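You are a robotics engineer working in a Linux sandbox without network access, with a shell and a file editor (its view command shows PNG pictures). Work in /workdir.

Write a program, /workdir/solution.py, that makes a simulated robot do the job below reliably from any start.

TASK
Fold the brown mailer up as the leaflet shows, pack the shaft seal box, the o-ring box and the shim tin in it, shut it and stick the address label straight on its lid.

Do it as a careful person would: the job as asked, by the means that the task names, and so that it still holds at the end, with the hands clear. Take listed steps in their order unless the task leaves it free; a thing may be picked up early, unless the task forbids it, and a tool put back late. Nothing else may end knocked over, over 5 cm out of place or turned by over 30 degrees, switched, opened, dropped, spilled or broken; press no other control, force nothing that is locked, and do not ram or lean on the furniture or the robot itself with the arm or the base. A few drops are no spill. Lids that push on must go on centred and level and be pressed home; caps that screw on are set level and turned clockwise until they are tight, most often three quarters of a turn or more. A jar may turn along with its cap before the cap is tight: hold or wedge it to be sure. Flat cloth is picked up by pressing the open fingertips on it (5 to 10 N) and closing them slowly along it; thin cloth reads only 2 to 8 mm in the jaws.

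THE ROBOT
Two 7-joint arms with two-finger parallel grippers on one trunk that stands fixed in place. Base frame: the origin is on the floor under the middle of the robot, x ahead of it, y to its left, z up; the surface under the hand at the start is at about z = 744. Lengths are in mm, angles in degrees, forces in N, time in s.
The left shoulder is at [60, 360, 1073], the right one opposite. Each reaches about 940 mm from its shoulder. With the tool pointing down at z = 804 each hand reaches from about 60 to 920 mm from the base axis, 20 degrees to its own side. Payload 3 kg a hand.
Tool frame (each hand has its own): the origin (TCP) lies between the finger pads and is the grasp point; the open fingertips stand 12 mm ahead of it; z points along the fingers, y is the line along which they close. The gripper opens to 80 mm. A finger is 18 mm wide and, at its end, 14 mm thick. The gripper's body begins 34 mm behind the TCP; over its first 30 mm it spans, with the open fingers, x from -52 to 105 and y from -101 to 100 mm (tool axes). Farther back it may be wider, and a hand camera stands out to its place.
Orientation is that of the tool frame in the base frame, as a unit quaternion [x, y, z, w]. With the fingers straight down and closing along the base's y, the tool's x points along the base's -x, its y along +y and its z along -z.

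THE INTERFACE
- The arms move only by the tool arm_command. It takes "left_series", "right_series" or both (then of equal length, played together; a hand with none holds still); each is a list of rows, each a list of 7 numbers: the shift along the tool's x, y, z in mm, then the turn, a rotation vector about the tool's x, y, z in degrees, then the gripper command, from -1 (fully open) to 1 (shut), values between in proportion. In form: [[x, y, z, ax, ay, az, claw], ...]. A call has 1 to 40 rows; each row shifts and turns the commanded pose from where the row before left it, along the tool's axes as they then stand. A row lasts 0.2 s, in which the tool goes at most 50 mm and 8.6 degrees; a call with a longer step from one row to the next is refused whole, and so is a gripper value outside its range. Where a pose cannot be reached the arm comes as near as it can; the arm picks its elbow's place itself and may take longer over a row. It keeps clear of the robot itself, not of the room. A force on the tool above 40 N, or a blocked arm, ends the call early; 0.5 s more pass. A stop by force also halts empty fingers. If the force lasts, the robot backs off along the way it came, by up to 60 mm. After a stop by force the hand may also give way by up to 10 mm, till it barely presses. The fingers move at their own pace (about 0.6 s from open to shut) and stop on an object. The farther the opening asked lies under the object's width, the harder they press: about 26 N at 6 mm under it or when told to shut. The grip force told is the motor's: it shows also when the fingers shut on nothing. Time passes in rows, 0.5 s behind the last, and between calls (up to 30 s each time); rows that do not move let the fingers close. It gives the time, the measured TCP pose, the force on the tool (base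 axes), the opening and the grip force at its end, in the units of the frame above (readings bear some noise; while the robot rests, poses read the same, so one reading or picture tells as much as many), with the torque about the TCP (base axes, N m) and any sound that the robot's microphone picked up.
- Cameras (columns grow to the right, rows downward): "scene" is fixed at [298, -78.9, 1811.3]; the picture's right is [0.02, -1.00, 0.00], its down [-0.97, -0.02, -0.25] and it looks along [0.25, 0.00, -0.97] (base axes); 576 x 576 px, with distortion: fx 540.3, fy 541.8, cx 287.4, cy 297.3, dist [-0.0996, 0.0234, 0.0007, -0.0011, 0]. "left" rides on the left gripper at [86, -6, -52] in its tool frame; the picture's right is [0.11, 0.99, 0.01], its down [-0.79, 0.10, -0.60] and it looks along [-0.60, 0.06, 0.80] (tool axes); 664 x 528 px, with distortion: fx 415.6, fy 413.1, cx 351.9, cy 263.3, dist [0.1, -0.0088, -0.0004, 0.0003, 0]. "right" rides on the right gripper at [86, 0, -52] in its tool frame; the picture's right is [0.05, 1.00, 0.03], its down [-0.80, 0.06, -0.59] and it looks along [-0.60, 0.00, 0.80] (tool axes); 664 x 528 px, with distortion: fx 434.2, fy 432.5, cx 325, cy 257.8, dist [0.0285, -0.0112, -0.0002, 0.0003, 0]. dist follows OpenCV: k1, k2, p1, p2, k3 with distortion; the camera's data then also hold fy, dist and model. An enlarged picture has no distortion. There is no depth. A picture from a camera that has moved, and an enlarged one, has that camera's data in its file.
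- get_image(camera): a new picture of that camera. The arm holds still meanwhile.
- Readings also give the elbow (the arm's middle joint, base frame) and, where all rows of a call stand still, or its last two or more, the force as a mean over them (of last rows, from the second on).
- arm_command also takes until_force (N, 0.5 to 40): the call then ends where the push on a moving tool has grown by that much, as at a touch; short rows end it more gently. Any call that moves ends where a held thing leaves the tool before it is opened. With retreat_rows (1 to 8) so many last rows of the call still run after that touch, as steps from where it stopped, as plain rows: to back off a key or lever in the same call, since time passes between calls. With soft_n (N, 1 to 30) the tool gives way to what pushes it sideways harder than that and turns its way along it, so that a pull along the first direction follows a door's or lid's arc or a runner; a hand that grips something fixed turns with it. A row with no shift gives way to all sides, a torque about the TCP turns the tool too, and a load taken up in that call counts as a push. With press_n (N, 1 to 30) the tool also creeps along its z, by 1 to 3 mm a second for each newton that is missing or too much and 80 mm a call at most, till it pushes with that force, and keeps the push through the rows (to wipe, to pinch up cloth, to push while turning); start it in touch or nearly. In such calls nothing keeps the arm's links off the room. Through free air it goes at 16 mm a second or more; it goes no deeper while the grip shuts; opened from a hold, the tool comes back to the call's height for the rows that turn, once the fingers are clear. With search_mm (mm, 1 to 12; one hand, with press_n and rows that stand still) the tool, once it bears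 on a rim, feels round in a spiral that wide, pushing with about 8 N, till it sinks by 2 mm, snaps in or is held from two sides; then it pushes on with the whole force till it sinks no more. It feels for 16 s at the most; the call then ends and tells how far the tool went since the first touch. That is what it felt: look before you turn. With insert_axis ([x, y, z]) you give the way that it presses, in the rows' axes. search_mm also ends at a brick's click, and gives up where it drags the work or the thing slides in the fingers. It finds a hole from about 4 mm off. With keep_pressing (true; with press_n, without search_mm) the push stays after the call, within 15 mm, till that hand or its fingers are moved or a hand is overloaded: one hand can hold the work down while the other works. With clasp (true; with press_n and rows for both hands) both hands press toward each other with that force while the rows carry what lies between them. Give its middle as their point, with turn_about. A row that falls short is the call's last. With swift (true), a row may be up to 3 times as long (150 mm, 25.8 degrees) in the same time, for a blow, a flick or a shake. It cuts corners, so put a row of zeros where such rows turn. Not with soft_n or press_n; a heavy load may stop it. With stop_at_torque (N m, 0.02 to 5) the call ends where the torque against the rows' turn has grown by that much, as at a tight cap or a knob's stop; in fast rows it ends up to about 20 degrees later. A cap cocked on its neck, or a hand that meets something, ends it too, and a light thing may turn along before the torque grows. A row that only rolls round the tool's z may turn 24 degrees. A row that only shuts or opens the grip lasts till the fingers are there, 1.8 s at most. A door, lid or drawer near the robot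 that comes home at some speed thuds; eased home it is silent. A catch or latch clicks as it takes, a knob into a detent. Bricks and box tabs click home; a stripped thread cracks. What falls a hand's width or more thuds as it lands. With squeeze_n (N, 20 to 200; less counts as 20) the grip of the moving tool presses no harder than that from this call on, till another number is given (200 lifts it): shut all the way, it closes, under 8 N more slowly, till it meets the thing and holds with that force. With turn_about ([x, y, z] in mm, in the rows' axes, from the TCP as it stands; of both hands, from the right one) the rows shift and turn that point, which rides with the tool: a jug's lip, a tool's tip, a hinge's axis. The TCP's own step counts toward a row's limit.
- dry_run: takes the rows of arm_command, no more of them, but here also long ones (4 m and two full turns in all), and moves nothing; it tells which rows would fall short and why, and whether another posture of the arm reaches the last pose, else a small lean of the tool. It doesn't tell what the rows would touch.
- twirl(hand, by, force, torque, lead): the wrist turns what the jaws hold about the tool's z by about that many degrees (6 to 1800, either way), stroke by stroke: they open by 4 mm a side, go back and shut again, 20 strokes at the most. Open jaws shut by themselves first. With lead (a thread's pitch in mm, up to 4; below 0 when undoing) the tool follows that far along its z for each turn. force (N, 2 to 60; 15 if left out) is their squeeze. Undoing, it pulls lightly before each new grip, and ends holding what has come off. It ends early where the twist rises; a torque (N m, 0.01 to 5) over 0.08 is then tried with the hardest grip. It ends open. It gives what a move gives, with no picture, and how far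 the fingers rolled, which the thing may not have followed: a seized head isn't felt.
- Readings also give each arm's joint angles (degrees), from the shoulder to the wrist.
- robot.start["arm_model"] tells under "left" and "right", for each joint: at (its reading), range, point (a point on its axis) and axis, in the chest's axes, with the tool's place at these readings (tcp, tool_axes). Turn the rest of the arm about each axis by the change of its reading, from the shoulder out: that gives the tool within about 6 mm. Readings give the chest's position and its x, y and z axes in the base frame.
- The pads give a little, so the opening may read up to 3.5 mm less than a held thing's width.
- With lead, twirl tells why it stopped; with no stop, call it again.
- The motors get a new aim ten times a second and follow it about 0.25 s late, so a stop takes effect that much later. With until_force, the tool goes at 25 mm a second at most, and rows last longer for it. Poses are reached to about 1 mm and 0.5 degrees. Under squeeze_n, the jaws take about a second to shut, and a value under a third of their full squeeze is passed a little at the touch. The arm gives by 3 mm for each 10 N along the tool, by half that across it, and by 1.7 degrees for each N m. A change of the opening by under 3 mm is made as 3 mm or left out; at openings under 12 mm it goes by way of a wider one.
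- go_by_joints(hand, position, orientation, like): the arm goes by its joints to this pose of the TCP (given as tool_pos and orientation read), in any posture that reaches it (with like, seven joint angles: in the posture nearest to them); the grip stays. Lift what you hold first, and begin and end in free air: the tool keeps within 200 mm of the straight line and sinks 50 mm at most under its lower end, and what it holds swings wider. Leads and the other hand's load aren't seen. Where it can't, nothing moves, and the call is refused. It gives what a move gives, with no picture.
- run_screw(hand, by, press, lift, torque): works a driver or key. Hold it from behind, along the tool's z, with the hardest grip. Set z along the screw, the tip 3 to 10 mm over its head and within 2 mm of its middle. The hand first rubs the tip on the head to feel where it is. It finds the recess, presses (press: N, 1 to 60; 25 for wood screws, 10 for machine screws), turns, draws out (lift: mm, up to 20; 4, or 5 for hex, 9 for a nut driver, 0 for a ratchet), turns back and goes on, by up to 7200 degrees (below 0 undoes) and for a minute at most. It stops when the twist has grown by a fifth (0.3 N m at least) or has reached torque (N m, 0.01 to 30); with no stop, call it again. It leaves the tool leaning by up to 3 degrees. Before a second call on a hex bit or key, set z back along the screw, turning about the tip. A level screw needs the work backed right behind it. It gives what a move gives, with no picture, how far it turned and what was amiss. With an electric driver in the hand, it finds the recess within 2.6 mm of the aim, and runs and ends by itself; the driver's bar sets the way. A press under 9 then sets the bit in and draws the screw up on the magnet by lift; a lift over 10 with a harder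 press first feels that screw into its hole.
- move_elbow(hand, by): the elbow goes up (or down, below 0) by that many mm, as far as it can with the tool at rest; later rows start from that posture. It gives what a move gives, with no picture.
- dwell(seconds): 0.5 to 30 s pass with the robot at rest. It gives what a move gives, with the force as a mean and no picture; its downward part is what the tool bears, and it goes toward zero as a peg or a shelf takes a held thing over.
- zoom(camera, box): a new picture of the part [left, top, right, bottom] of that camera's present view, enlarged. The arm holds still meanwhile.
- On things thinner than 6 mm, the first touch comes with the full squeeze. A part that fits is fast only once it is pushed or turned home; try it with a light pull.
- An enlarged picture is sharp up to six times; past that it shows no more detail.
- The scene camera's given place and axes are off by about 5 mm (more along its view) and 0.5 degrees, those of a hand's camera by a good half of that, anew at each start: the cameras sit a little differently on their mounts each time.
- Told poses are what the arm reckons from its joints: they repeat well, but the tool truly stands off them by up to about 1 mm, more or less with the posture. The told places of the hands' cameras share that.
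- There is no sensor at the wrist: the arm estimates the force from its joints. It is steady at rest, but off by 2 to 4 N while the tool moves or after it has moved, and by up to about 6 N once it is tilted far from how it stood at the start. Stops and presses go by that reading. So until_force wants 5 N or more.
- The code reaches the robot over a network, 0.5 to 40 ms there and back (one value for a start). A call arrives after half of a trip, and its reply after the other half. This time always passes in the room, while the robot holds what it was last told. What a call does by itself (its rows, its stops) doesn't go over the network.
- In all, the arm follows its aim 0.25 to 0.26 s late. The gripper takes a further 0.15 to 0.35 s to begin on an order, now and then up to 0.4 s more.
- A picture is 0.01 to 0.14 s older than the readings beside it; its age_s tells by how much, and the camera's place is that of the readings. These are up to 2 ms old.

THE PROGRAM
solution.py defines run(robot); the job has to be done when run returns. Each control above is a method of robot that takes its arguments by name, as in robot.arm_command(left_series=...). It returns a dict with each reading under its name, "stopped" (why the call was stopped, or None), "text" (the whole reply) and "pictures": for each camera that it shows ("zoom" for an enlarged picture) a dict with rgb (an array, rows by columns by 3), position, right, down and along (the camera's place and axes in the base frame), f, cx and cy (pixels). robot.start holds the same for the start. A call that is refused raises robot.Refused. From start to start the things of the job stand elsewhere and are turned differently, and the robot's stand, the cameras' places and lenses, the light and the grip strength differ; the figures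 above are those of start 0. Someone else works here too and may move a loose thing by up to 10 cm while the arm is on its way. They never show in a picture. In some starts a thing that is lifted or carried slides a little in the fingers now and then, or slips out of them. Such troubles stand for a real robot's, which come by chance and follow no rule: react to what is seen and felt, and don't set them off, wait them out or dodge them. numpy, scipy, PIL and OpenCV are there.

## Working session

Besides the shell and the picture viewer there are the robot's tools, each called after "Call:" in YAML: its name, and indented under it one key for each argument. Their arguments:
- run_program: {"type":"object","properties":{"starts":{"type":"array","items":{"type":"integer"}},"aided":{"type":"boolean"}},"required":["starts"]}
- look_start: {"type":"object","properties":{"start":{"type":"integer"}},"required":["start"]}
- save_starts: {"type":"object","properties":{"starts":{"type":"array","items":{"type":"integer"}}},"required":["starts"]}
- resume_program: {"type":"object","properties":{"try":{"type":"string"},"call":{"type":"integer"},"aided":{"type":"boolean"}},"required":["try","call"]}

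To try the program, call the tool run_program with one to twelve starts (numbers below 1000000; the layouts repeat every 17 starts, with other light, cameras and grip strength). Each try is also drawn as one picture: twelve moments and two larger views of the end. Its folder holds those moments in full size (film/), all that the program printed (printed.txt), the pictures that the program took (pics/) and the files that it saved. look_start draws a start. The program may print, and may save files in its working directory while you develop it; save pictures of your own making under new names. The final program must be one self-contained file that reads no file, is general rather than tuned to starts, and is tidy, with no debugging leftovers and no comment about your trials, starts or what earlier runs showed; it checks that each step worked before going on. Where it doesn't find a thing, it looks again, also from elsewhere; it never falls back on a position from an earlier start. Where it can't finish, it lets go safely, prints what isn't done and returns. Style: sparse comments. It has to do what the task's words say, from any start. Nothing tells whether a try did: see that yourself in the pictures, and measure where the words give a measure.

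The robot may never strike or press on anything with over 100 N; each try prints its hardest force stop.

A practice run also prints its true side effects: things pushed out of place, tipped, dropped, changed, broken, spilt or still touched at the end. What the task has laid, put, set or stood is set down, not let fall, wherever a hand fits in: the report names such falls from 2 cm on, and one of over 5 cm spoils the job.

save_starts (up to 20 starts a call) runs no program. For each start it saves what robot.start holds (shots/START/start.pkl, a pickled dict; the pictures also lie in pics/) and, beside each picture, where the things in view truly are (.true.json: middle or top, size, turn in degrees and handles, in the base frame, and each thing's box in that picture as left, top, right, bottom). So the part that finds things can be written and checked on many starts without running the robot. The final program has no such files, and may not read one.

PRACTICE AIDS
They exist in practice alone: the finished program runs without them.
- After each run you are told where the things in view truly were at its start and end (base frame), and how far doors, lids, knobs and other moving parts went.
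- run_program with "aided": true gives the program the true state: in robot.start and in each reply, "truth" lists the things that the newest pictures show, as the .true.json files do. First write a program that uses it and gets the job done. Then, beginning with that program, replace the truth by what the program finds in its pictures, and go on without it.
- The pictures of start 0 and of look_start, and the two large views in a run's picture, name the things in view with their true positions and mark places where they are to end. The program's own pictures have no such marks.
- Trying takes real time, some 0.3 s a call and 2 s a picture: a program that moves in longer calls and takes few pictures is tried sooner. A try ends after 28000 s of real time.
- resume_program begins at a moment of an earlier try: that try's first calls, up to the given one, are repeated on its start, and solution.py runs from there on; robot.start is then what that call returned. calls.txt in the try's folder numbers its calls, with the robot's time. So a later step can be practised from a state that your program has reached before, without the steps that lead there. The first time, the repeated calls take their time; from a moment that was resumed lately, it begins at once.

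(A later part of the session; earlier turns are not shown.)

Call:
resume_program:
  try: "086_start109"
  call: 611
  aided: true

```text
start 109: the program ran to its end; ended at 1014 s after 34 calls; force stops 0; side effects: none; picture: runs/089_start109/film.png
truly, at the start (base frame, mm): brown mailer middle [514.0, 74.0, 741.0], turned -38.0 degrees; shaft seal box middle [426.0, 507.0, 748.0], turned 66.0 degrees; brown mailer inside top [516.0, 77.0, 743.0], turned -38.0 degrees; o-ring box middle [595.0, 405.0, 749.0], turned 22.0 degrees; shim tin middle [422.0, 332.0, 749.0], turned -151.0 degrees; address label middle [715.0, -159.0, 815.0], turned -78.0 degrees; brown mailer front wall middle [458.0, 3.0, 741.0], turned to 0.0 degrees (shut 90.0, open 0.0); brown mailer right front ear middle [550.0, -68.0, 741.0], turned to -0.0 degrees (shut 90.0, open 0.0); brown mailer right outer wall middle [612.0, -3.0, 741.0], turned to -0.0 degrees (shut 90.0, open 0.0); brown mailer left front ear middle [367.0, 76.0, 741.0], turned to -0.0 degrees (shut 90.0, open 0.0); brown mailer right wall top middle [640.0, -25.0, 741.0], turned to 0.0 degrees (shut 90.0, open 0.0); brown mailer left outer wall middle [416.0, 151.0, 741.0], turned to -0.0 degrees (shut 90.0, open 0.0); brown mailer right inner wall middle [667.0, -46.0, 741.0], turned to 0.0 degrees (shut 90.0, open 0.0); brown mailer back wall middle [570.0, 145.0, 741.0], turned to -0.0 degrees (shut 90.0, open 0.0); brown mailer right back ear middle [660.0, 73.0, 741.0], turned to 0.0 degrees (shut 90.0, open 0.0); brown mailer left lid wing middle [542.0, 281.0, 741.0], turned to 0.0 degrees (shut 90.0, open 0.0)
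truly, at the end (base frame, mm): brown mailer middle [473.0, 140.0, 741.0], turned -122.0 degrees; address label middle [460.0, 124.0, 804.0], turned -122.0 degrees; brown mailer lid middle [473.0, 139.0, 802.0], turned to 91.1 degrees (shut 90.0, open 0.0); brown mailer tuck flap middle [425.0, 170.0, 772.0], turned to 88.5 degrees (shut 90.0, open 0.0); brown mailer front wall middle [422.0, 171.0, 773.0], turned to 89.2 degrees (shut 90.0, open 0.0); brown mailer right wall top middle [425.0, 63.0, 805.0], turned to 80.7 degrees (shut 90.0, open 0.0); brown mailer right lid wing middle [429.0, 70.0, 779.0], turned to 89.1 degrees (shut 90.0, open 0.0); brown mailer right inner wall middle [427.0, 66.0, 775.0], turned to 98.6 degrees (shut 90.0, open 0.0); brown mailer right outer wall middle [423.0, 60.0, 773.0], turned to 89.6 degrees (shut 90.0, open 0.0); brown mailer back wall middle [522.0, 109.0, 773.0], turned to 91.2 degrees (shut 90.0, open 0.0); label feeder middle [754.0, -151.0, 777.0], turned -78.0 degrees
truly, parts that move: brown mailer front wall turns from 90 (shut) to 0 (open) degrees: 0 at the start, 0 to 89.4 on the way, 89.2 at the end; brown mailer right front ear turns from 90 (shut) to 0 (open) degrees: -0 at the start, -0 to -0 on the way, -0 at the end; brown mailer right outer wall turns from 90 (shut) to 0 (open) degrees: -0 at the start, -0 to 89.6 on the way, 89.6 at the end; brown mailer left front ear turns from 90 (shut) to 0 (open) degrees: -0 at the start, -0 to -0 on the way, -0 at the end; brown mailer right wall top turns from 90 (shut) to 0 (open) degrees: 0 at the start, 0 to 80.7 on the way, 80.7 at the end; brown mailer left outer wall turns from 90 (shut) to 0 (open) degrees: -0 at the start, -0 to 89.6 on the way, 89.6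 at the end; brown mailer right inner wall turns from 90 (shut) to 0 (open) degrees: 0 at the start, 0 to 98.6 on the way, 98.6 at the end; brown mailer back wall turns from 90 (shut) to 0 (open) degrees: -0 at the start, -0 to 91.2 on the way, 91.2 at the end
```

```bash
cd /workdir; cut -c1-150 runs/089_start109/log.txt; grep -o "M([^)]*)/[-0-9]*" runs/089_start109/moves.txt | tr '\n' ' '
```

```text
[12] #613 t949 
y-34 drag 0 mm 2 l[ 25.7 -38.5  64.1] f(-0,-1,9) g0.0 F89.4 B90.8 L91.5 T88.1 
  up F89.4 B90.8 L88.8 T90.8 
y-34 drag 2 mm 2 l[ 25.1 -38.7  63.7] f(-3,4,7) g0.0 F89.3 B91.1 L91.2 T88.4 
  up F89.3 B91.1 L91.2 T88.4 
y-34 drag 4 mm 2 l[ 24.7 -40.8  63.8] f(-0,4,7) g0.0 F89.2 B91.2 L91.1 T88.5 
  up F89.2 B91.2 L91.1 T88.5 
y-34 drag 4 mm 15 l[ 24.7 -40.2  63.8] f(-1,3,10) g0.0 F89.2 B91.2 L91.1 T88.5 
  up F89.2 B91.2 L91.1 T88.5 
y10 drag 4 mm 15 l[24.6  4.4 65.6] f(1,4,12) g0.0 F89.2 B91.2 L91.1 T88.5 
  up F89.2 B91.2 L91.1 T88.5 
y10 drag 0 mm 15 l[24.6  6.1 66. ] f(-1,-2,14) g0.0 F89.3 B90.8 L91.5 T88.1 
  up F89.3 B90.8 L82.1 T96.4 
y-20 drag 3 mm 4 l[ 24.6 -24.7  64.8] f(-3,2,9) g0.0 F89.3 B91.1 L91.2 T88.4 
  up F89.3 B91.1 L91.2 T88.4 
y-34 drag 6 mm 4 l[ 24.8 -42.   64. ] f(-1,3,8) g0.0 F89.2 B91.2 L91.1 T88.5 
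  up F89.2 B91.2 L91.1 T88.5 
end #645 t1014 cpu 1 real 66
M(1,-4,-0)/-1 M(1,-3,-0)/-1 M(1,-3,-0)/-1 M(1,-3,-0)/-1 M(1,-3,-0)/-1 M(3,-3,-0)/-1 M(2,-4,-0)/-1 M(2,-4,-0)/-1 M(2,-4,-0)/-1 M(3,-5,-0)/-1 M(2,-7,-0)/-2 M(2,-7,-0)/-2 M(2,-7,-0)/-2 M(3,-7,-0)/-2 M(3,-7,-0)/-2 M(3,-7,-0)/-2 M(3,-7,-0)/-2 M(3,-9,-0)/-2 M(2,-10,-0)/-2 M(2,-10,-0)/-2 M(2,-10,-0)/-2 M(2,-10,-0)/-2 M(2,-10,-0)/-2 M(2,-10,-0)/-2 M(2,-10,-0)/-2 M(3,-10,-0)/-2 M(3,-11,-0)/-2 M(3,-11,-0)/-2 M(3,-11,-0)/-2 M(3,-14,-0)/-2 M(3,-15,-0)/-2 M(3,-15,-0)/-2 
```

```bash
cd /workdir && wc -l src/* && grep -n "^def \|^class \|    def " src/d_scripts.py src/f_job.py
```

```text
  210 src/a_geom.py
  292 src/b_arms.py
  228 src/c_vision.py
  339 src/d_scripts.py
  497 src/e_bench.py
  374 src/f_job.py
 1940 total
src/d_scripts.py:11:def work(way=None, **how):
src/d_scripts.py:15:def hold(way=None, **how):
src/d_scripts.py:19:def wall_axes(end, angle):
src/d_scripts.py:25:def lid_frame(lid, wall=88):
src/d_scripts.py:29:def tuck_frame(lid, tuck, wall=88):
src/d_scripts.py:33:def front_grip(angle, x=-60, lean=20):
src/d_scripts.py:42:def press_down(T):
src/d_scripts.py:46:def leave(grip):
src/d_scripts.py:50:def front_script(over):
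src/d_scripts.py:52:    def scoop(y, z, lean=26):
src/d_scripts.py:55:    def lift(angle):
src/d_scripts.py:59:    def pinch(angle, gap=0):
src/d_scripts.py:74:def tipped(grip, foot, height):
src/d_scripts.py:79:def back_lift_script(front):
src/d_scripts.py:81:    def lift(angle, clear=0):
src/d_scripts.py:97:def back_over_script(angle, over):
src/d_scripts.py:99:    def point(angle, reach, off=0):
src/d_scripts.py:102:    def push(angle, reach=218):
src/d_scripts.py:105:    def root(angle, reach=56, off=1.5, lean=25):
src/d_scripts.py:108:    def ease(angle):
src/d_scripts.py:120:def lid_forward_script(lid):
src/d_scripts.py:122:    def push(angle):
src/d_scripts.py:131:def lid_back_script(lid):
src/d_scripts.py:132:    def push(angle):
src/d_scripts.py:139:def ear_script(end, wall):
src/d_scripts.py:142:    def push(angle, off=0):
src/d_scripts.py:159:def side_script(front, foot):
src/d_scripts.py:161:    def scoop(x, z, lean=25):
src/d_scripts.py:164:    def lift(angle):
src/d_scripts.py:174:def roll_script(side):
src/d_scripts.py:176:    def touch(point, normal, lean):
src/d_scripts.py:180:    def stand(angle):
src/d_scripts.py:184:    def roll(angle):
src/d_scripts.py:197:def astride(gap, z=23.5, x=84.9):
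src/d_scripts.py:201:def reroll_script(side):
src/d_scripts.py:203:    def stand(angle, lean=30, gap=80):
src/d_scripts.py:214:def tuck_script(lid, tuck, over):
src/d_scripts.py:216:    def pinch(angle):
src/d_scripts.py:227:def wing_script(lid, over):
src/d_scripts.py:228:    def push(angle):
src/d_scripts.py:242:def on_lid(lid, along, lean, gap=80, x=25, wall=91, off=0):
src/d_scripts.py:246:def shut_script(lid):
src/d_scripts.py:248:    def push(angle):
src/d_scripts.py:252:    def span(angle, tuck):
src/d_scripts.py:256:    def swing(start, end, tuck):
src/d_scripts.py:262:    def press(angle):
src/d_scripts.py:279:def label_hand(x, y, z, swivel):
src/d_scripts.py:285:def label_lay(x, swivel, free):
src/d_scripts.py:290:def label_script(x, swivel):
src/d_scripts.py:307:def mirrored(way, side):
src/d_scripts.py:311:def key_moments(script, side):
src/d_scripts.py:316:    def alike(a, b):
src/d_scripts.py:331:def cage_tip(corner, camera, play):
src/f_job.py:5:def slide(bench, route):
src/f_job.py:10:    def worth(cost):
src/f_job.py:27:    def at(frames, play, height):
src/f_job.py:49:def raise_front_wall(bench):
src/f_job.py:75:def easier_crew(bench, grip, script, sequels=([],)):
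src/f_job.py:77:    def cost(crew, later):
src/f_job.py:84:def raise_back_wall(bench):
src/f_job.py:88:    def grip():
src/f_job.py:104:def lock_tabs(crew):
src/f_job.py:116:def fold_side(bench, side):
src/f_job.py:151:def lid_angle(folds):
src/f_job.py:155:def crease_tuck(bench):
src/f_job.py:158:    def script():
src/f_job.py:168:def crease_wing(bench, side):
src/f_job.py:171:    def script():
src/f_job.py:180:def make_way(bench, part):
src/f_job.py:189:def put_in(bench, part):
src/f_job.py:212:def pack(bench, part):
src/f_job.py:223:def shut_lid(bench):
src/f_job.py:233:def label_reach(bench):
src/f_job.py:249:def peel_label(bench):
src/f_job.py:263:    def at(y, z):
src/f_job.py:282:def label_skew(bench, crew, swivel):
src/f_job.py:287:    def build(x):
src/f_job.py:301:def stick_label(bench):
src/f_job.py:312:def check_label(bench):
src/f_job.py:322:def let_go(bench, keep=None):
src/f_job.py:333:def plan(bench):
src/f_job.py:348:def persist(bench, name, action, *details):
src/f_job.py:364:def run(robot):
```

```bash
cd /workdir && cat src/f_job.py
```

```text
# ---------------------------------------------------------------- the job

def slide(bench, route):
    """Slides the flat blank, caged between two fingertips, as far along the route as one cage reaches."""
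    arms, options = bench.arms, []
    cameras = [cs(angle) for angle in range(0, 360, 30)]

    def worth(cost):
        count = np.argmax(np.r_[cost, np.inf] > max(16, min(cost[0] + 4, 25)))
        return count - 0.1 * cost[:max(count, 1)].mean(), count

    for cage in CAGES:
        tips = {}
        for h, corner in zip(HANDS, cage):
            tips[h] = corner, max(cameras, key=lambda camera: worth(
                arms.strain({h: route @ cage_tip(corner, camera, 2)}, {h: 0})[0]
                + 3 - 3 * OUTWARD[h] * route[:, 1, :2] @ camera))
        tools = {h: route @ cage_tip(*tips[h], 2) for h in HANDS}
        cost = arms.strain(tools, dict.fromkeys(HANDS, 0))[0]
        cost += 60 * (0.6 - unit((tools["left"] - tools["right"])[:, :3, 3])[:, 1]).clip(0)
        options.append((worth(cost), tips))
    (_, count), tips = max(options, key=lambda option: option[0])
    require(count > 1, "there is no way to slide the blank")

    def at(frames, play, height):
        return {h: up(np.reshape(frames, (-1, 4, 4)) @ cage_tip(*tips[h], play), height + felt[h]) for h in HANDS}

    felt = dict.fromkeys(HANDS, 0)
    bench.make_room(np.vstack([hand_balls(T, 0) for T in at(route[:count], 7, 0).values()]), 12)
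    bench.stand_back()
    for h, T in at(route[0], 7, 50).items():
        bench.travel(h, T[0], 0)
    bench.look()
    if np.abs(np.concatenate(step(bench.M, route[0]))).max() > 6:
        return
    felt = arms.feel({h: T[0] for h, T in at(bench.M, 7, 0).items()})
    felt = {h: min(rise, 1.5) if rise > -2.5 else 1 for h, rise in felt.items()}  # a tip may be past the table's edge
    arms.move(at(bench.M, 7, 1.3), mm=3, rest=1)
    arms.move(at([bench.M, *route[1:count]], 2, 1.3), mm=5, deg=2)
    bench.M = route[count - 1]
    arms.move(at(bench.M, 6, 2), mm=3)
    arms.move(at(bench.M, 6, 30), mm=15)
    bench.stand_back()
    bench.look()


def raise_front_wall(bench):
    script = front_script(128)
    plans = []
    for side in (1, -1):
        lip = pose((55 * side, -121.5, 0))
        places = [bench.table @ level(-25, y, 1.5, yaw) @ inv(lip) for y in range(-300, 400, 20)
                  for yaw in (-100, -90, -80)]
        moments = key_moments(script, side) + key_moments([work(cage_tip((1, -1), (1, 0), 2))], side)
        plans.append((*bench.best_place(moments, [M for M in places if M[1, 3] > -130]), side, lip, moments))
    goal, _, side, lip, moments = min(plans, key=lambda plan: plan[1])
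    for _ in range(6):
        offset, turn = step(bench.M, goal)
        if np.linalg.norm(offset) < 15 and abs(turn[2]) < 5 and -35 < bench.depth((bench.M @ lip)[:3, 3]) < -18:
            break
        route = bench.route(goal @ pose(4 * unit(-step(goal, bench.M)[0] * [1, 1, 0])))  # the cage has some play
        bench.clear_for(route, moments, 40)
        slide(bench, route)
    else:
        raise Trouble("the blank does not come to the table's edge")
    crew = Crew(bench, side)
    bench.stand_back()
    with crew.folding({"front": (75, 0, 110)}):
        crew.play(script)
    require(bench.folds["front"] > 60, "the front wall does not stand")


def easier_crew(bench, grip, script, sequels=([],)):
    """The crew for a script, and the one of some sets of later moments that goes best with it."""
    def cost(crew, later):
        moments = key_moments([hold(grip)] + script, crew.side) + later
        return bench.best_place(moments)[1] + min(crew.reach_cost(grip), 16)

    return min(((Crew(bench, side), later) for side in (1, -1) for later in sequels), key=lambda pair: cost(*pair))


def raise_back_wall(bench):
    folds = bench.folds
    creasing = {side: key_moments(back_over_script(42, 156), side) for side in (1, -1)}

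    def grip():
        return front_grip(folds["front"], lean=-5)

    if folds["back"] < 25:
        crew, later = easier_crew(bench, grip(), back_lift_script(folds["front"]), creasing.values())
        crew.take(grip, back_lift_script(folds["front"]), later)
        with crew.folding({"back": (40, 0, 90)}):
            crew.play(back_lift_script(crew.front))
        require(folds["back"] > 25, "the back wall did not come up")
    crew = Crew(bench, min(creasing, key=lambda side: bench.rate(bench.M[None], creasing[side])[0]))
    with crew.folding({"back": (88, 20, 125), "lid": (4, -15, 50), "front": (folds["front"], 40, 110),
                       ("back ear", 1): (-14,), ("back ear", -1): (-14,)}):
        crew.play(back_over_script(min(folds["back"], 80), 156 if folds["back"] < 65 else 159))
    require(80 < folds["back"] < 108, "the back wall does not stand")


def lock_tabs(crew):
    """Holds the liner upright in jaws that just touch it and pushes its tabs into their slots."""
    arms, gap = crew.bench.arms, 9
    for depth in (15, 13, 12, 11, 11, 10, 10, 10, 9, 9):
        if "click" not in arms.heard:
            crew.play([work(astride(10), gap=gap, rest=4), work(astride(10, depth), mm=2, rest=3)])
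            gap = np.clip(gap + (-1 if arms.width(crew.hands[WORKER]) > 9.9 else 1), 5, 10)
            crew.play([work(astride(10), gap=16, rest=2)])
    crew.play([work(gap=40), work(astride(12, 120))])
    require("click" in arms.heard, "the side wall's tabs did not click home")


def fold_side(bench, side):
    folds, crew = bench.folds, Crew(bench, side)
    second = folds["rim", -side] > 75
    if folds["rim", side] > 75 and folds["side", side] > 82:
        return
    foot, front = (-94, 90) if second else (-226, 87)
    plan = ear_script(-1, 88) + ear_script(1, 88) + side_script(front, foot) + roll_script(48)
    plan += lid_back_script(4) if second else lid_forward_script(4)
    crew.take(lambda: front_grip(front), plan, press=4, front=front)
    with crew.folding({"back": (87, 66, 100), "lid": (-12 if second else 4, -35, 25), "tuck": (5, -20, 30),
                       ("front ear", side): (84, 0, 130), ("back ear", side): (84, -16, 130)}):
        if second and folds["lid"] > -6:
            crew.play(lid_back_script(folds["lid"]))
            folds["lid"] = -12
        for end, name, wall in ((-1, "front ear", min(front, 89)), (1, "back ear", min(folds["back"], 90))):
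            if folds[name, side] < 65:
                crew.play(ear_script(end, wall))
        if not second:
            crew.play(lid_forward_script(folds["lid"]))
    require(min(folds["front ear", side], folds["back ear", side]) > 65, "an ear is not folded in")
    if folds["side", side] < 28:
        with crew.folding({("side", side): (48, 0, 95)}):
            crew.play(side_script(front, foot))
        require(folds["side", side] > 28, "the side wall did not come up")
    with crew.folding({"front": (90,), "back": (88,), ("front ear", side): (90,), ("back ear", side): (90,),
                       ("side", side): (90, 30, 95)}):
        bench.arms.heard = ""
        crew.play((roll_script if folds["liner", side] < 35 else reroll_script)(folds["side", side]))
        folds.update({("side", side): 51, ("rim", side): 45, ("liner", side): 65})
        lock_tabs(crew)
        folds.update({(name, side): 90 for name in ("side", "rim", "liner")})
        crew.play(leave(front_grip(90)))
    require(folds["side", side] > 82, "the side wall is not locked")


def lid_angle(folds):
    return folds["lid"] + folds["back"] - 88


def crease_tuck(bench):
    folds = bench.folds

    def script():
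        return tuck_script(lid_angle(folds), folds["tuck"], 134 if folds["tuck"] < 40 else 137)

    crew, _ = easier_crew(bench, SIDE_GRIP, script())
    crew.take(lambda: SIDE_GRIP, script(), press=4)
    with crew.folding({"lid": (-72, -105, 10), "tuck": (78, 0, 125)}):
        crew.play(script() + leave(SIDE_GRIP))
    require(folds["tuck"] > 65 and folds["lid"] < -50, "the tuck flap is not creased")


def crease_wing(bench, side):
    folds, crew = bench.folds, Crew(bench, side)

    def script():
        return wing_script(lid_angle(folds), 160 if folds["wing", side] < 40 else 165)

    crew.take(lambda: UPRIGHT_GRIP, [hold([SIDE_GRIP, UPRIGHT_GRIP])] * (side > 0) + script(), press=4)
    with crew.folding({"lid": (folds["lid"], -105, -40), ("wing", side): (88, 0, 125)}):
        crew.play(script() + leave(UPRIGHT_GRIP))
    require(folds["wing", side] > 80, "a wing of the lid is not creased")


def make_way(bench, part):
    """Draws the mailer away from a part."""
    toward = unit(apply(inv(bench.M), part.T[:3, 3]) * [1, 1, 0])
    crew = Crew(bench, 1 if toward[0] > 0 else -1)
    places = [bench.M @ pose(-100 * rot(Z, angle) @ toward) for angle in range(-60, 61, 20)]
    crew.carry(lambda: UPRIGHT_GRIP, bench.best_place(crew.approach(UPRIGHT_GRIP), places)[0])
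    crew.play(leave(UPRIGHT_GRIP) + [LOOK])


def put_in(bench, part):
    rings, seal, tin = bench.parts
    slots = {rings: (31, 6, 0), seal: (-27, 56.5 - seal.size[:2].mean() / 2, 4),
             tin: (-27, 55.5 - seal.size[:2].mean() - tin.size[1] / 2, 4)}
    x, y, play = slots[part]
    if not bench.pick(part):
        make_way(bench, part)
        require(bench.pick(part), f"the {part.name} lies too close to the mailer")
    start = part.T @ part.grip
    over = hand((x, y - play, 95))
    height = bench.z + 125
    bench.bring(up(start, 30), mm=25)
    turn = np.mean([90 + wrap(yaw_of(T) - 90) for T in (start, bench.M @ over)])
    ways = [[up(start, height - start[2, 3]), hand(apply(bench.M, (-150, by, 110)), cs(turn)), bench.M @ over]
            for by in (-60, -25, 10)]
    bench.bring(bench.arms.choose("left", ways, 80, bench.mailer()), mm=35)
    bench.look()
    bench.bring(bench.M @ np.array([over, hand((x, y - play, 36))]), mm=20)
    bench.bring(bench.M @ np.array([hand((x, y - play, 21.5)), hand((x, y, 21.5))]), mm=5, rest=1)
    bench.release()
    bench.arms.go("left", bench.M @ np.array([hand((x, y, 80)), hand((x, 0, 130))]), mm=25)


def pack(bench, part):
    with suppress(Slipped):
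        put_in(bench, part)
    view = bench.peer("left", bench.M[:3, 3], -bench.M[:2, 1], -22, 260)
    found = part.find([view], apply(bench.M, 1.5 * Z), (130, 130), lift=1)
    bench.look()
    require(found and (np.abs(apply(inv(bench.M), part.T[:3, 3])[:2]) < (70, 45)).all(),
            f"the {part.name} is not in the mailer")
    bench.loose.remove(part)


def shut_lid(bench):
    folds, crew = bench.folds, Crew(bench, 1)
    bench.label.grip = side, swivel = label_reach(bench)
    labelling = key_moments(label_script(LABEL_X * side, swivel), side)
    crew.take(lambda: SIDE_GRIP, shut_script(lid_angle(folds)), labelling, press=4)
    with crew.folding({"lid": (90, -70, 92), "back": (90,), "tuck": (90,), ("wing", 1): (90,), ("wing", -1): (90,)}):
        crew.play(shut_script(lid_angle(folds)))
    require(folds["lid"] + folds["back"] > 177, "the lid is not shut")


def label_reach(bench):
    """Which side's hand fetches the label, and how far it turns about its closing line to reach the feeder."""
    swivels, options = np.arange(0, 56, 5), []
    for side, h in ((1, "right"), (-1, "left")):
        chain, cost = bench.arms.chain[h], swivels / 10 - side
        for y, z, away in ((-28, 7, 0), (-28, 7, 50), (0, 100, 0)):
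            tools = mirrored([back(label_hand(0, y, z, swivel), away) for swivel in swivels], side)
            q, miss = chain.solve(bench.label.T @ tools)
            balls = chain.balls(q, 46)
            room = np.minimum(clearance(balls, [bench.arms.fixtures["stand"]]), apart(balls, bench.arms.chain[OTHER[h]].shoulder))
            cost += (18 - chain.slack(q)).clip(0) + miss + (25 - room).clip(0)
            cost += (np.abs(q - chain.EASY).max(1) - 130).clip(0)
        options.append((cost.min(), side, swivels[cost.argmin()]))
    return min(options)[1:]


def peel_label(bench):
    arms, label = bench.arms, bench.label
    bench.stand_back()
    before = label.T
    views = [bench.peer("right", before[:3, 3], camera, 0, 230) for camera in ((0, -1), (-1, -0.5))]
    require(label.find(views, before[:3, 3], (170, 170), lift=3), "the label is not on its feeder")
    if label.T[:3, 0] @ before[:3, 0] < 0:
        label.T = label.T @ level(0, 0, 0, 180)
    bench.note_feeder()
    if np.linalg.norm(step(before, label.T)[0]) > 30:
        label.grip = label_reach(bench)
    side, swivel = label.grip
    h = HANDS[::-side][WORKER]

    def at(y, z):
        return label.T @ mirrored(label_hand(0, y, z, swivel), side)[0]

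    if h == "left":
        bench.travel("right", hand((330, -720, 1070), (-0.34, -0.94)))
    bench.travel(h, up(back(at(-28, 7), 50), 10), 46)
    del arms.fixtures["label"]
    feeder = arms.fixtures.pop("feeder")
    try:
        arms.go(h, [back(at(-28, 7), 40), at(-28, 7)], mm=12)
        for gap, y, z in ((12, -28, 7), (12, -23, 14), (0, -23, 14)):
            arms.go(h, at(y, z), gap=gap, mm=4, rest=3)
        arms.go(h, at(-3, 64), mm=5, rest=1)
        bench.carried = label
        arms.go(h, at(0, 110), mm=25)
    finally:
        arms.fixtures["feeder"] = feeder


def label_skew(bench, crew, swivel):
    """Shows the label to the other hand's camera and tells how far it sits aside and turned in the jaws."""
    shown = up(label_lay(LABEL_X * crew.side, swivel, 71), 30)
    root = pose(apply(bench.M @ mirrored(shown, crew.side)[0], 12 * Z), bench.M[:3, :3])

    def build(x):
        return bench.label.outline(bench.label.size, root @ pose(R=rot(X, x[4])) @ level(*x[:4]) @ pose(28.5 * Y))

    for camera, lean in (((-0.6, 1), -5), ((-1, 0.4), 5), ((-0.3, 1), 10)):
        crew.play([work(shown, gap=0, far=True),
                   hold(bench.gaze((LABEL_X * crew.side, 8, 125), camera, lean, 320), gap=80, far=True)])
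        x, share, count = fit([bench.view(crew.hands[HOLDER])], whiteness, build, (0, 0, 0, 0, -45), (8, 8, 1, 12, 3),
                              (16, 8, 4, 2))
        if share > 0.5 and count > 20:
            return x[0], x[3]
    bench.carried = None
    raise Trouble("the label is not in the jaws")


def stick_label(bench):
    label = bench.label
    if bench.carried is not label:
        peel_label(bench)
    side, swivel = label.grip
    crew = Crew(bench, side)
    aside, turned = label_skew(bench, crew, swivel)
    crew.play(label_script(side * (LABEL_X - aside), swivel - side * turned))
    bench.carried = None


def check_label(bench):
    bench.stand_back()
    bench.look()
    top, bench.label.colour = apply(bench.M, (LABEL_X, 0, 64.5)), whiteness
    views = [bench.peer("right", top, (0, -1), -15, 240), bench.view("left")]
    require(bench.label.find(views, top, (120, 120), lift=1), "the label is not seen on the lid")
    offset, turn = step(bench.M, bench.label.T)
    require((np.abs(offset[:2]) < (50, 14)).all() and abs(wrap(turn[2], 180)) < 5, "the label is askew")


def let_go(bench, keep=None):
    arms = bench.arms
    if bench.carried in bench.parts:
        bench.set_down(bench.carried.T)
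    if keep is None or bench.carried is not keep:
        for h in HANDS:
            if arms.gap[h] == 0 and arms.width(h) > 1:
                arms.go(h, gap=arms.width(h) + 20, rest=3, squeeze_n=200)
        bench.stand_back()


def plan(bench):
    return [("find the things", Bench.survey),
            ("raise the front wall", raise_front_wall),
            ("raise the back wall", raise_back_wall),
            ("fold and lock the right side", fold_side, 1),
            ("fold and lock the left side", fold_side, -1),
            ("crease the tuck flap", crease_tuck),
            ("crease the left wing", crease_wing, -1),
            ("crease the right wing", crease_wing, 1),
            *[(f"pack the {part.name}", pack, part) for part in bench.parts],
            ("shut the lid", shut_lid),
            ("stick the label on", stick_label),
            ("see that the label is straight", check_label)]


def persist(bench, name, action, *details):
    """Tries a step until it works, or the same thing has gone wrong three times."""
    troubles = []
    while len(troubles) < 9 and all(troubles.count(trouble) < 3 for trouble in troubles):
        try:
            if troubles:
                let_go(bench, bench.label)
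                if bench.table is not None:
                    bench.look()
            return action(bench, *details)
        except (Trouble, ValueError, bench.robot.Refused) as trouble:
            print(f"Trying to {name}: {trouble}")
            troubles.append(str(trouble))
    raise Stuck


def run(robot):
    bench = Bench(robot)
    steps = plan(bench)
    try:
        while steps:
            persist(bench, *steps[0])
            steps.pop(0)
    except Stuck:
        print("Not done:", "; ".join(name for name, *_ in steps))
    with suppress(Stuck):
        persist(bench, "let go", let_go)
```

```bash
cd /workdir && cat src/d_scripts.py
```

```text
# ---------------------------------------------------------------- manoeuvres
# A script lists the moves of two hands in the mailer's frame, with the worker on the right and the
# holder on the left. For the other side it is mirrored.

WORKER, HOLDER = range(2)
LOOK = (None, None, {})


def work(way=None, **how):
    return WORKER, way, how


def hold(way=None, **how):
    return HOLDER, way, how


def wall_axes(end, angle):
    """Of the front (-1) or back (1) wall: its foot, the way up it, and its inner normal."""
    c, s = cs(angle)
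    return 59.0 * end * Y, np.array([0, end * c, s]), np.array([0, -end * s, c])


def lid_frame(lid, wall=88):
    return pose(59 * Y, rot(X, wall)) @ pose(63 * Y, rot(X, lid))


def tuck_frame(lid, tuck, wall=88):
    return lid_frame(lid, wall) @ pose(114.4 * Y, rot(X, tuck))


def front_grip(angle, x=-60, lean=20):
    foot, rise, _ = wall_axes(-1, angle)
    return pose(foot + x * X + 49 * rise, aimed(-rise, np.sign(x) * X) @ rot(Y, -lean))


SIDE_GRIP = hand((-89.7, -33, 40), lean=(0, -20))
UPRIGHT_GRIP = hand((-89.7, -20, 40), (0, 1))


def press_down(T):
    return [hold([up(T, 60), up(T, 8)]), hold(up(T, -6), mm=3)]


def leave(grip):
    return [hold(grip), hold(gap=40, rest=3), hold(back(grip, 55), mm=20, free=True)]


def front_script(over):
    """Scoops the front wall up where it overhangs the table, pinches it and creases it."""
    def scoop(y, z, lean=26):
        return hand((55, y, z), (1, 0), (0, -lean), (0, 40, 12))

    def lift(angle):
        c, s = np.multiply(cs(angle), np.interp(angle, [20, 45], [56, 49]))
        return scoop(-59 - c, s, np.interp(angle, [40, 80], [26, 10]))

    def pinch(angle, gap=0):
        return front_grip(angle, 55, np.interp(angle, [68, 90], [10, 0])) @ pose(-max(0, gap / 2 - 1.5) * Y)

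    press = hand((-15, 80, 1.5), (-1, 0), (-18, -0.5), (9, 54, 12))
    rest = 0.6 * over
    return [hold(up(press, 90), gap=80, far=True), work(scoop(-140, 80), gap=80, far=True), LOOK,
            *press_down(press),
            work([scoop(-138, 60), scoop(-138, -10), scoop(-121, -10)], mm=15),
            work([scoop(-116, -9), lift(20)], mm=5), work(arc(lift, 20, 72)),
            *[work(pinch(68, gap), gap=gap) for gap in (80, 60, 40, 20)], work(pinch(68), gap=0, rest=4),
            hold([up(press, 110), hand((-230, 80, 150), (-1, 0))]),
            work(arc(pinch, 68, over), rest=32), work(arc(pinch, over, rest)), work(gap=44, rest=4),
            work(back(pinch(rest), 70), mm=15)]


def tipped(grip, foot, height):
    """The grip turned about the line x = foot until the mailer's right end is that high."""
    return hinge(foot * X, Y, -np.degrees(height / (226 - foot))) @ grip


def back_lift_script(front):
    """Tips the blank up by its front wall, gets a finger under the lid and lifts it."""
    def lift(angle, clear=0):
        c, s = cs(np.interp(angle, [30, 80], [58, 35]))
        R = aimed((-s, 0, -c), -Y) @ rot(Z, -np.interp(angle, [0, 20, 90, 100], [0, 25, 90, 100]))
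        point = 59 * Y + rot(X, angle) @ [np.interp(angle, [20, 70], [68, 56]) + clear, 196, -1.5]
        return pose(point - R @ [0, -40, -2], R)

    press, grip = hand((-45, -18, 1.5), lean=(0, -12), at=(9, 0, 12)), front_grip(front, lean=-5)
    return [work(up(lift(13, 50), 110), gap=80, far=True), work(shift(lift(13, 50), y=25)),
            hold(tipped(grip, -226, 130), deg=4), work([lift(13, 35), lift(13)], mm=20), hold(up(grip, 1), deg=3),
            hold(gap=50, rest=4), hold(back(grip, 60), mm=15, free=True),
            hold([up(hand((-80, -40, 0), (-1, -1)), 130), up(press, 120)], gap=80),
            hold(up(press, 25)), hold(up(press, -7), mm=4),
            work(arc(lift, 13, 100, 6), rest=12),
            work(arc(lift, 100, 40, 6) + [lift(40, 40), up(lift(40, 50), 70)]), hold(up(press, 110))]


def back_over_script(angle, over):
    """Lays the back wall over the floor and presses its crease."""
    def point(angle, reach, off=0):
        return 59 * Y + rot(X, angle) @ [45, reach, -off]

    def push(angle, reach=218):
        return hand(point(angle, reach), (1, 0), (10, np.interp(angle, [90, 148], [0, 32])), (0, -40, 12))

    def root(angle, reach=56, off=1.5, lean=25):
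        return hand(point(angle, reach, off), (1, 0), (5, lean), (0, 14, 12))

    def ease(angle):
        return root(angle, 215, lean=np.interp(angle, [80, 125], [10, 32]))

    press, low = hand((-190, 0, 1.5), (-1, 0)), angle - 8
    return [hold(up(press, 100), gap=80, far=True), work(up(push(low + 2, 245), 70), gap=80, far=True), LOOK,
            *press_down(press), work([push(low + 2, 245), push(low - 1, 232), push(low)]),
            work(arc(push, low, 148, 5)), work(root(143, 140, lean=32), mm=15), work(gap=0),
            work([root(133, 64, 3, 30), root(133)], mm=15), work(arc(root, 133, over, 2), rest=40),
            work(arc(root, over, 133, 5) + [root(133, 64, 3, 30), root(130, 140, lean=32), ease(125)], mm=15),
            work(arc(ease, 125, 80) + [up(ease(80), 50)]), hold(up(press, 100))]


def lid_forward_script(lid):
    """Pushes the lid forward, which stands the back wall upright again."""
    def push(angle):
        return hand(59 * Y + rot(X, angle) @ [45, 218, -1.5], (1, 0), (14, 0), (0, -20, 12))

    low = 68 + 0.7 * min(lid, 0)
    return [work(shift(push(low), 0, 30, 60), gap=40, far=True), work(shift(push(low), 0, 30), mm=20),
            work(arc(push, low, 98, 4), rest=16),
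            work(arc(push, 98, 80, 4) + [shift(push(80), 30, 0, 60)])]


def lid_back_script(lid):
    def push(angle):
        return hand(apply(lid_frame(angle), (55, 145, 1.5)), lean=(5, 0), at=(-9, 0, 12))

    return [work(up(push(lid + 13), 55), gap=20, far=True), work(push(lid + 13)),
            work(arc(push, lid + 13, -35), rest=8), work(arc(push, -35, 5) + [hand((200, -20, 210))])]


def ear_script(end, wall):
    foot, rise, inward = wall_axes(end, wall)

    def push(angle, off=0):
        c, s = cs(angle)
        if end < 0:
            R = hand((0, 0, 0), lean=(5, -np.interp(angle, [0, 90], [90 - wall, 0])))[:3, :3]
        else:
            camera = np.array(cs(-np.interp(angle, [0, 75, 150], [0, 90, 100])))
            lean = np.interp(angle, [0, 50, 100, 150], [25, 20, 24, 28]) * camera
            R = hand((0, 0, 0), camera, lean + [np.interp(angle, [0, 40, 90, 150], [0, 8, 10, 13]), 0])[:3, :3]
        behind = s * X - c * inward
        clear = 1.5 + off + np.abs(behind @ R) @ [9, 7, 0]
        return pose(foot + 89.7 * X + 40 * (c * X + s * inward) + (33 - 3 * end) * rise + clear * behind - R @ [0, 47, 12], R)

    return [work(shift(push(0, 32), 30, 0, 100), gap=80, far=True), work([shift(push(0, 32), 20), push(0, 28)]),
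            work(arc(push, 0, 153, 10), mm=12, rest=12),
            work(arc(push, 150, 75, 12) + [shift(push(75), 20), shift(push(75), 50, 0, 80)])]


def side_script(front, foot):
    """Tips the mailer about x = foot, gets a finger under the side flap and raises it."""
    def scoop(x, z, lean=25):
        return hand((x, -10, z), lean=(lean, -np.interp(z, [10, 80], [0, 12])), at=(0, -40, 12))

    def lift(angle):
        c, s = np.multiply(cs(angle), np.interp(angle, [8, 45, 90], [121, 114, 110]))
        return scoop(93 + c, s, np.interp(angle, [20, 90], [25, 15]))

    grip = front_grip(front)
    return [work(scoop(245, 110), gap=80, far=True), hold(tipped(grip, foot, 38)),
            work([scoop(245, 10), scoop(216, 10)], mm=25), hold(up(grip, -4), mm=6, rest=1),
            work(arc(lift, 5, 100), rest=16), work(arc(lift, 100, 40) + [up(lift(40), 70)])]


def roll_script(side):
    """Stands the side up and rolls its liner in over the ears."""
    def touch(point, normal, lean):
        R = hand((0, 0, 0), lean=(lean, -16))[:3, :3]
        return pose(point + normal * (1.5 + 7 * abs(normal @ R[:, 1])) - R @ [0, 37, 12], R)

    def stand(angle):
        c, s = cs(angle)
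        return touch(np.array([93 + 112 * c, -10, 112 * s]), np.array([s, 0, -c]), 10)

    def roll(angle):
        (c, s), (ch, sh) = cs(angle), cs(angle / 2)
        reach = np.interp(angle, [0, 90, 180], [42, 44, 40])
        return touch(np.array([93 - 6.6 * sh - reach * s, -10, 63.2 + 6.6 * ch + reach * c]), np.array([c, 0, s]),
                     np.interp(angle, [30, 130], [10, 0]))

    low = side - 8
    return [work(shift(stand(low), 15, 0, 70), gap=60, far=True), hold(up(front_grip(90), -4)),
            work([shift(stand(low), 15)] + arc(stand, low, 90), rest=1), work(arc(roll, 0, 150, 10), rest=1),
            work([astride(60, x=68), astride(60, x=78)], mm=5, deg=5),
            work(astride(44, x=78), gap=44), work(astride(28, x=78), gap=28)]


def astride(gap, z=23.5, x=84.9):
    return hand((x + gap / 2, -20, z), lean=(0, -4))


def reroll_script(side):
    """The same for a side that has been rolled before and has sprung open."""
    def stand(angle, lean=30, gap=80):
        c, s = cs(angle)
        return hand((93 + 50 * c + 3 * s, -20, 50 * s - 3 * c), lean=(lean, -4), at=(0, -gap / 2, 12))

    low = side - 8
    return [work(shift(stand(low), 10, 0, 90), gap=80, far=True), hold(up(front_grip(90), -4)),
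            work([shift(stand(low), 10)] + arc(stand, low, 90), mm=20),
            *[work(stand(90, lean, gap), gap=gap) for lean, gap in ((24, 65), (18, 50), (10, 36))],
            work([stand(90, 0, 36), astride(36, x=60)], mm=8), work(astride(24, x=73), gap=24)]


def tuck_script(lid, tuck, over):
    """Pinches the tuck flap and creases it while the lid swings back."""
    def pinch(angle):
        bend = np.interp(angle, [-115, -70, max(lid, -69)], [over, 92, tuck])
        T = tuck_frame(angle, bend, np.interp(angle, [lid - 20, lid], [86, 88]))
        return pose(apply(T, (42, 49, 0)), aimed(-T[:3, 1], X))

    start = max(lid, -69)
    return [work(back(pinch(start), 50), gap=44, far=True), work(pinch(start), mm=20), work(gap=0, rest=3),
            work(arc(pinch, start, -107)), work(pinch(-115), mm=4, rest=35), work(arc(pinch, -115, -65)),
            work(gap=50, rest=3), work(back(pinch(-65), 60), mm=20)]


def wing_script(lid, over):
    def push(angle):
        c, s = cs(angle)
        R = hand((0, 0, 0), lean=(np.interp(angle, [70, 160], [40, 15]), -14))[:3, :3]
        flank = np.interp(angle, [50, 80], [1, 0])
        reach = 41 + 12 * flank
        T = lid_frame(lid + np.interp(angle, [0, 20, 90, 160], [0, 5, 0, -8]))
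        point = apply(T, (82.3 + reach * c + 1.5 * s, 62, reach * s - 1.5 * c))
        return pose(point + R @ (14 * flank * unit((0, -12, 42)) - [0, 14, 12]), R)

    return [work(shift(push(0), 40, 0, 110), gap=0, far=True), work(shift(push(0), 18)), work(push(0), mm=8),
            work(arc(push, 0, over, 10), rest=34),
            work(arc(push, over, 80, 12) + [shift(push(80), 25), shift(push(80), 60, 0, 60)])]


def on_lid(lid, along, lean, gap=80, x=25, wall=91, off=0):
    return hand(apply(lid_frame(lid, wall), (x, along, -1.5 - off)), (1, 0), (0, lean), (0, -gap / 2, 12))


def shut_script(lid):
    """Swings the lid over with a finger on it and a finger on the tuck flap, which so clears the front wall."""
    def push(angle):
        return on_lid(angle, 106, np.interp(angle, [-70, -25, 10], [30, 10, -10]), x=40, wall=88,
                      off=np.interp(angle, [-70, 0], [4, 0]))

    def span(angle, tuck):
        across = apply(tuck_frame(angle, tuck, 91), (0, 31, -1.5)) - apply(lid_frame(angle, 91), (0, 80, -1.5))
        return np.degrees(np.arctan2(across[2], -across[1])), np.linalg.norm(across)

    def swing(start, end, tuck):
        return work(arc(lambda angle: on_lid(angle, 80, *span(angle, tuck)), start, end, 3),
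                    gap=span(0, tuck)[1], mm=6, rest=1)

    lean, gap = np.add(span(68, 115), (10, 15))

    def press(angle):
        return on_lid(angle, 80, np.interp(angle, [68, 74, 90], [lean, 0, 3]), gap)

    low = min(lid, 0) - 2
    return [work(shift(push(low), 0, 20, 110), gap=80, far=True), work(shift(push(low), 0, 20, -2)),
            work(push(low), mm=8), work(arc(push, low, 6, 5), rest=2),
            work([on_lid(0, 100, 10), on_lid(0, 80, span(0, 78)[0])]),
            *[swing(0, 0, tuck) for tuck in (78, 95, 112, 130)],
            hold(SIDE_GRIP), hold(gap=30, rest=2),
            hold([back(SIDE_GRIP, 45), hand((-220, -90, 130), lean=(0, -10))], free=True),
            swing(0, 50, 130), swing(50, 50, 115), swing(50, 68, 115), work(press(68), gap=gap, mm=4, rest=1),
            work(arc(press, 68, 93, 2), rest=30), work(up(press(93), 40), mm=8), work(up(press(93), 110))]


LABEL_X = 20


def label_hand(x, y, z, swivel):
    """Fingers leaning over from the front, the jaws closing across the label's faces."""
    T = hand((x, y, z), (1, 0), (0, -52))
    return T @ hinge(12 * Z, Y, -swivel)


def label_lay(x, swivel, free):
    """The hand's pose while so much of the label is still in the air."""
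    return label_hand(x, -33 + 0.29 * free, 64.5 + 0.71 * free, swivel)


def label_script(x, swivel):
    """Lands the label's far end on the lid, pins it there, lets go and presses it down along its length."""
    high, landed, low = (label_lay(x, swivel, free) for free in (71, 68, 21))
    pin = hand((x - 4, 24, 63.5), (-1, 1), (-30, 25), (9, 0, 12))
    loose = low @ pose(-5 * Y)
    script = [work(up(high, 30), gap=0, far=True), hold(back(pin, 150), gap=0, far=True), LOOK,
              work([up(high, 30), up(high, 6)], mm=20), work([landed, low], mm=4, rest=1),
              hold([back(pin, 150), up(pin, 12)], mm=25), hold(up(pin, -4), mm=4, rest=2),
              work(loose, gap=12, rest=4), work(shift(loose, 0, -30), mm=3),
              work([shift(loose, 0, -60), hand((170, -100, 170), (1, 0), (0, -20))])]
    for y in (10, -5, -20, -34):
        dab = hand((x, y, 63.5), (-1, 1), (-10, 10), (9, 0, 12))
        script += [hold([up(pin, 10), up(dab, 10)], mm=15), hold(up(dab, -4), mm=4, rest=2)]
        pin = dab
    return script + [hold(up(pin, 70))]


def mirrored(way, side):
    return np.diag([side, 1, 1, 1.0]) @ np.reshape(way, (-1, 4, 4)) @ np.diag([1, side, 1, 1.0])


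def key_moments(script, side):
    """A few distinct moments of a script, each with the hands' poses and openings."""
    names = HANDS[::-side]
    poses, gaps, moments = {}, dict.fromkeys(HANDS, 0), []

    def alike(a, b):
        return a.keys() == b.keys() and all(
            np.linalg.norm(np.concatenate(step(a[h], b[h])) * [1, 1, 1, 3, 3, 3]) < 60 for h in a)

    for role, way, how in script:
        if role is not None:
            gaps[names[role]] = how.get("gap", gaps[names[role]])
        if way is not None:
            way = mirrored(way, side)
            for poses[names[role]] in [way[0], way[-1], *way]:
                if not any(alike(poses, other) for other, _ in moments):
                    moments.append((dict(poses), dict(gaps)))
    return moments


def cage_tip(corner, camera, play):
    """A shut fingertip on the table in an inner corner of the flat blank."""
    x, y = corner
    normals, offsets = ([(x, 0), (0.34 * x, 0.94)], (77, 243.9)) if y == 2 else ([(x, 0), (0, y)], (143.7, 60.3))
    bulk = np.abs(normals @ hand(Z, camera)[:2, :2]) @ (9, 14)
    return hand(np.r_[np.linalg.solve(normals, bulk + offsets + play), -1.5], camera)


CAGES = [pair[::order] for x in (1, -1) for pair in (((x, -1), (-x, 1)), ((x, -1), (-x, 2))) for order in (1, -1)]
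```

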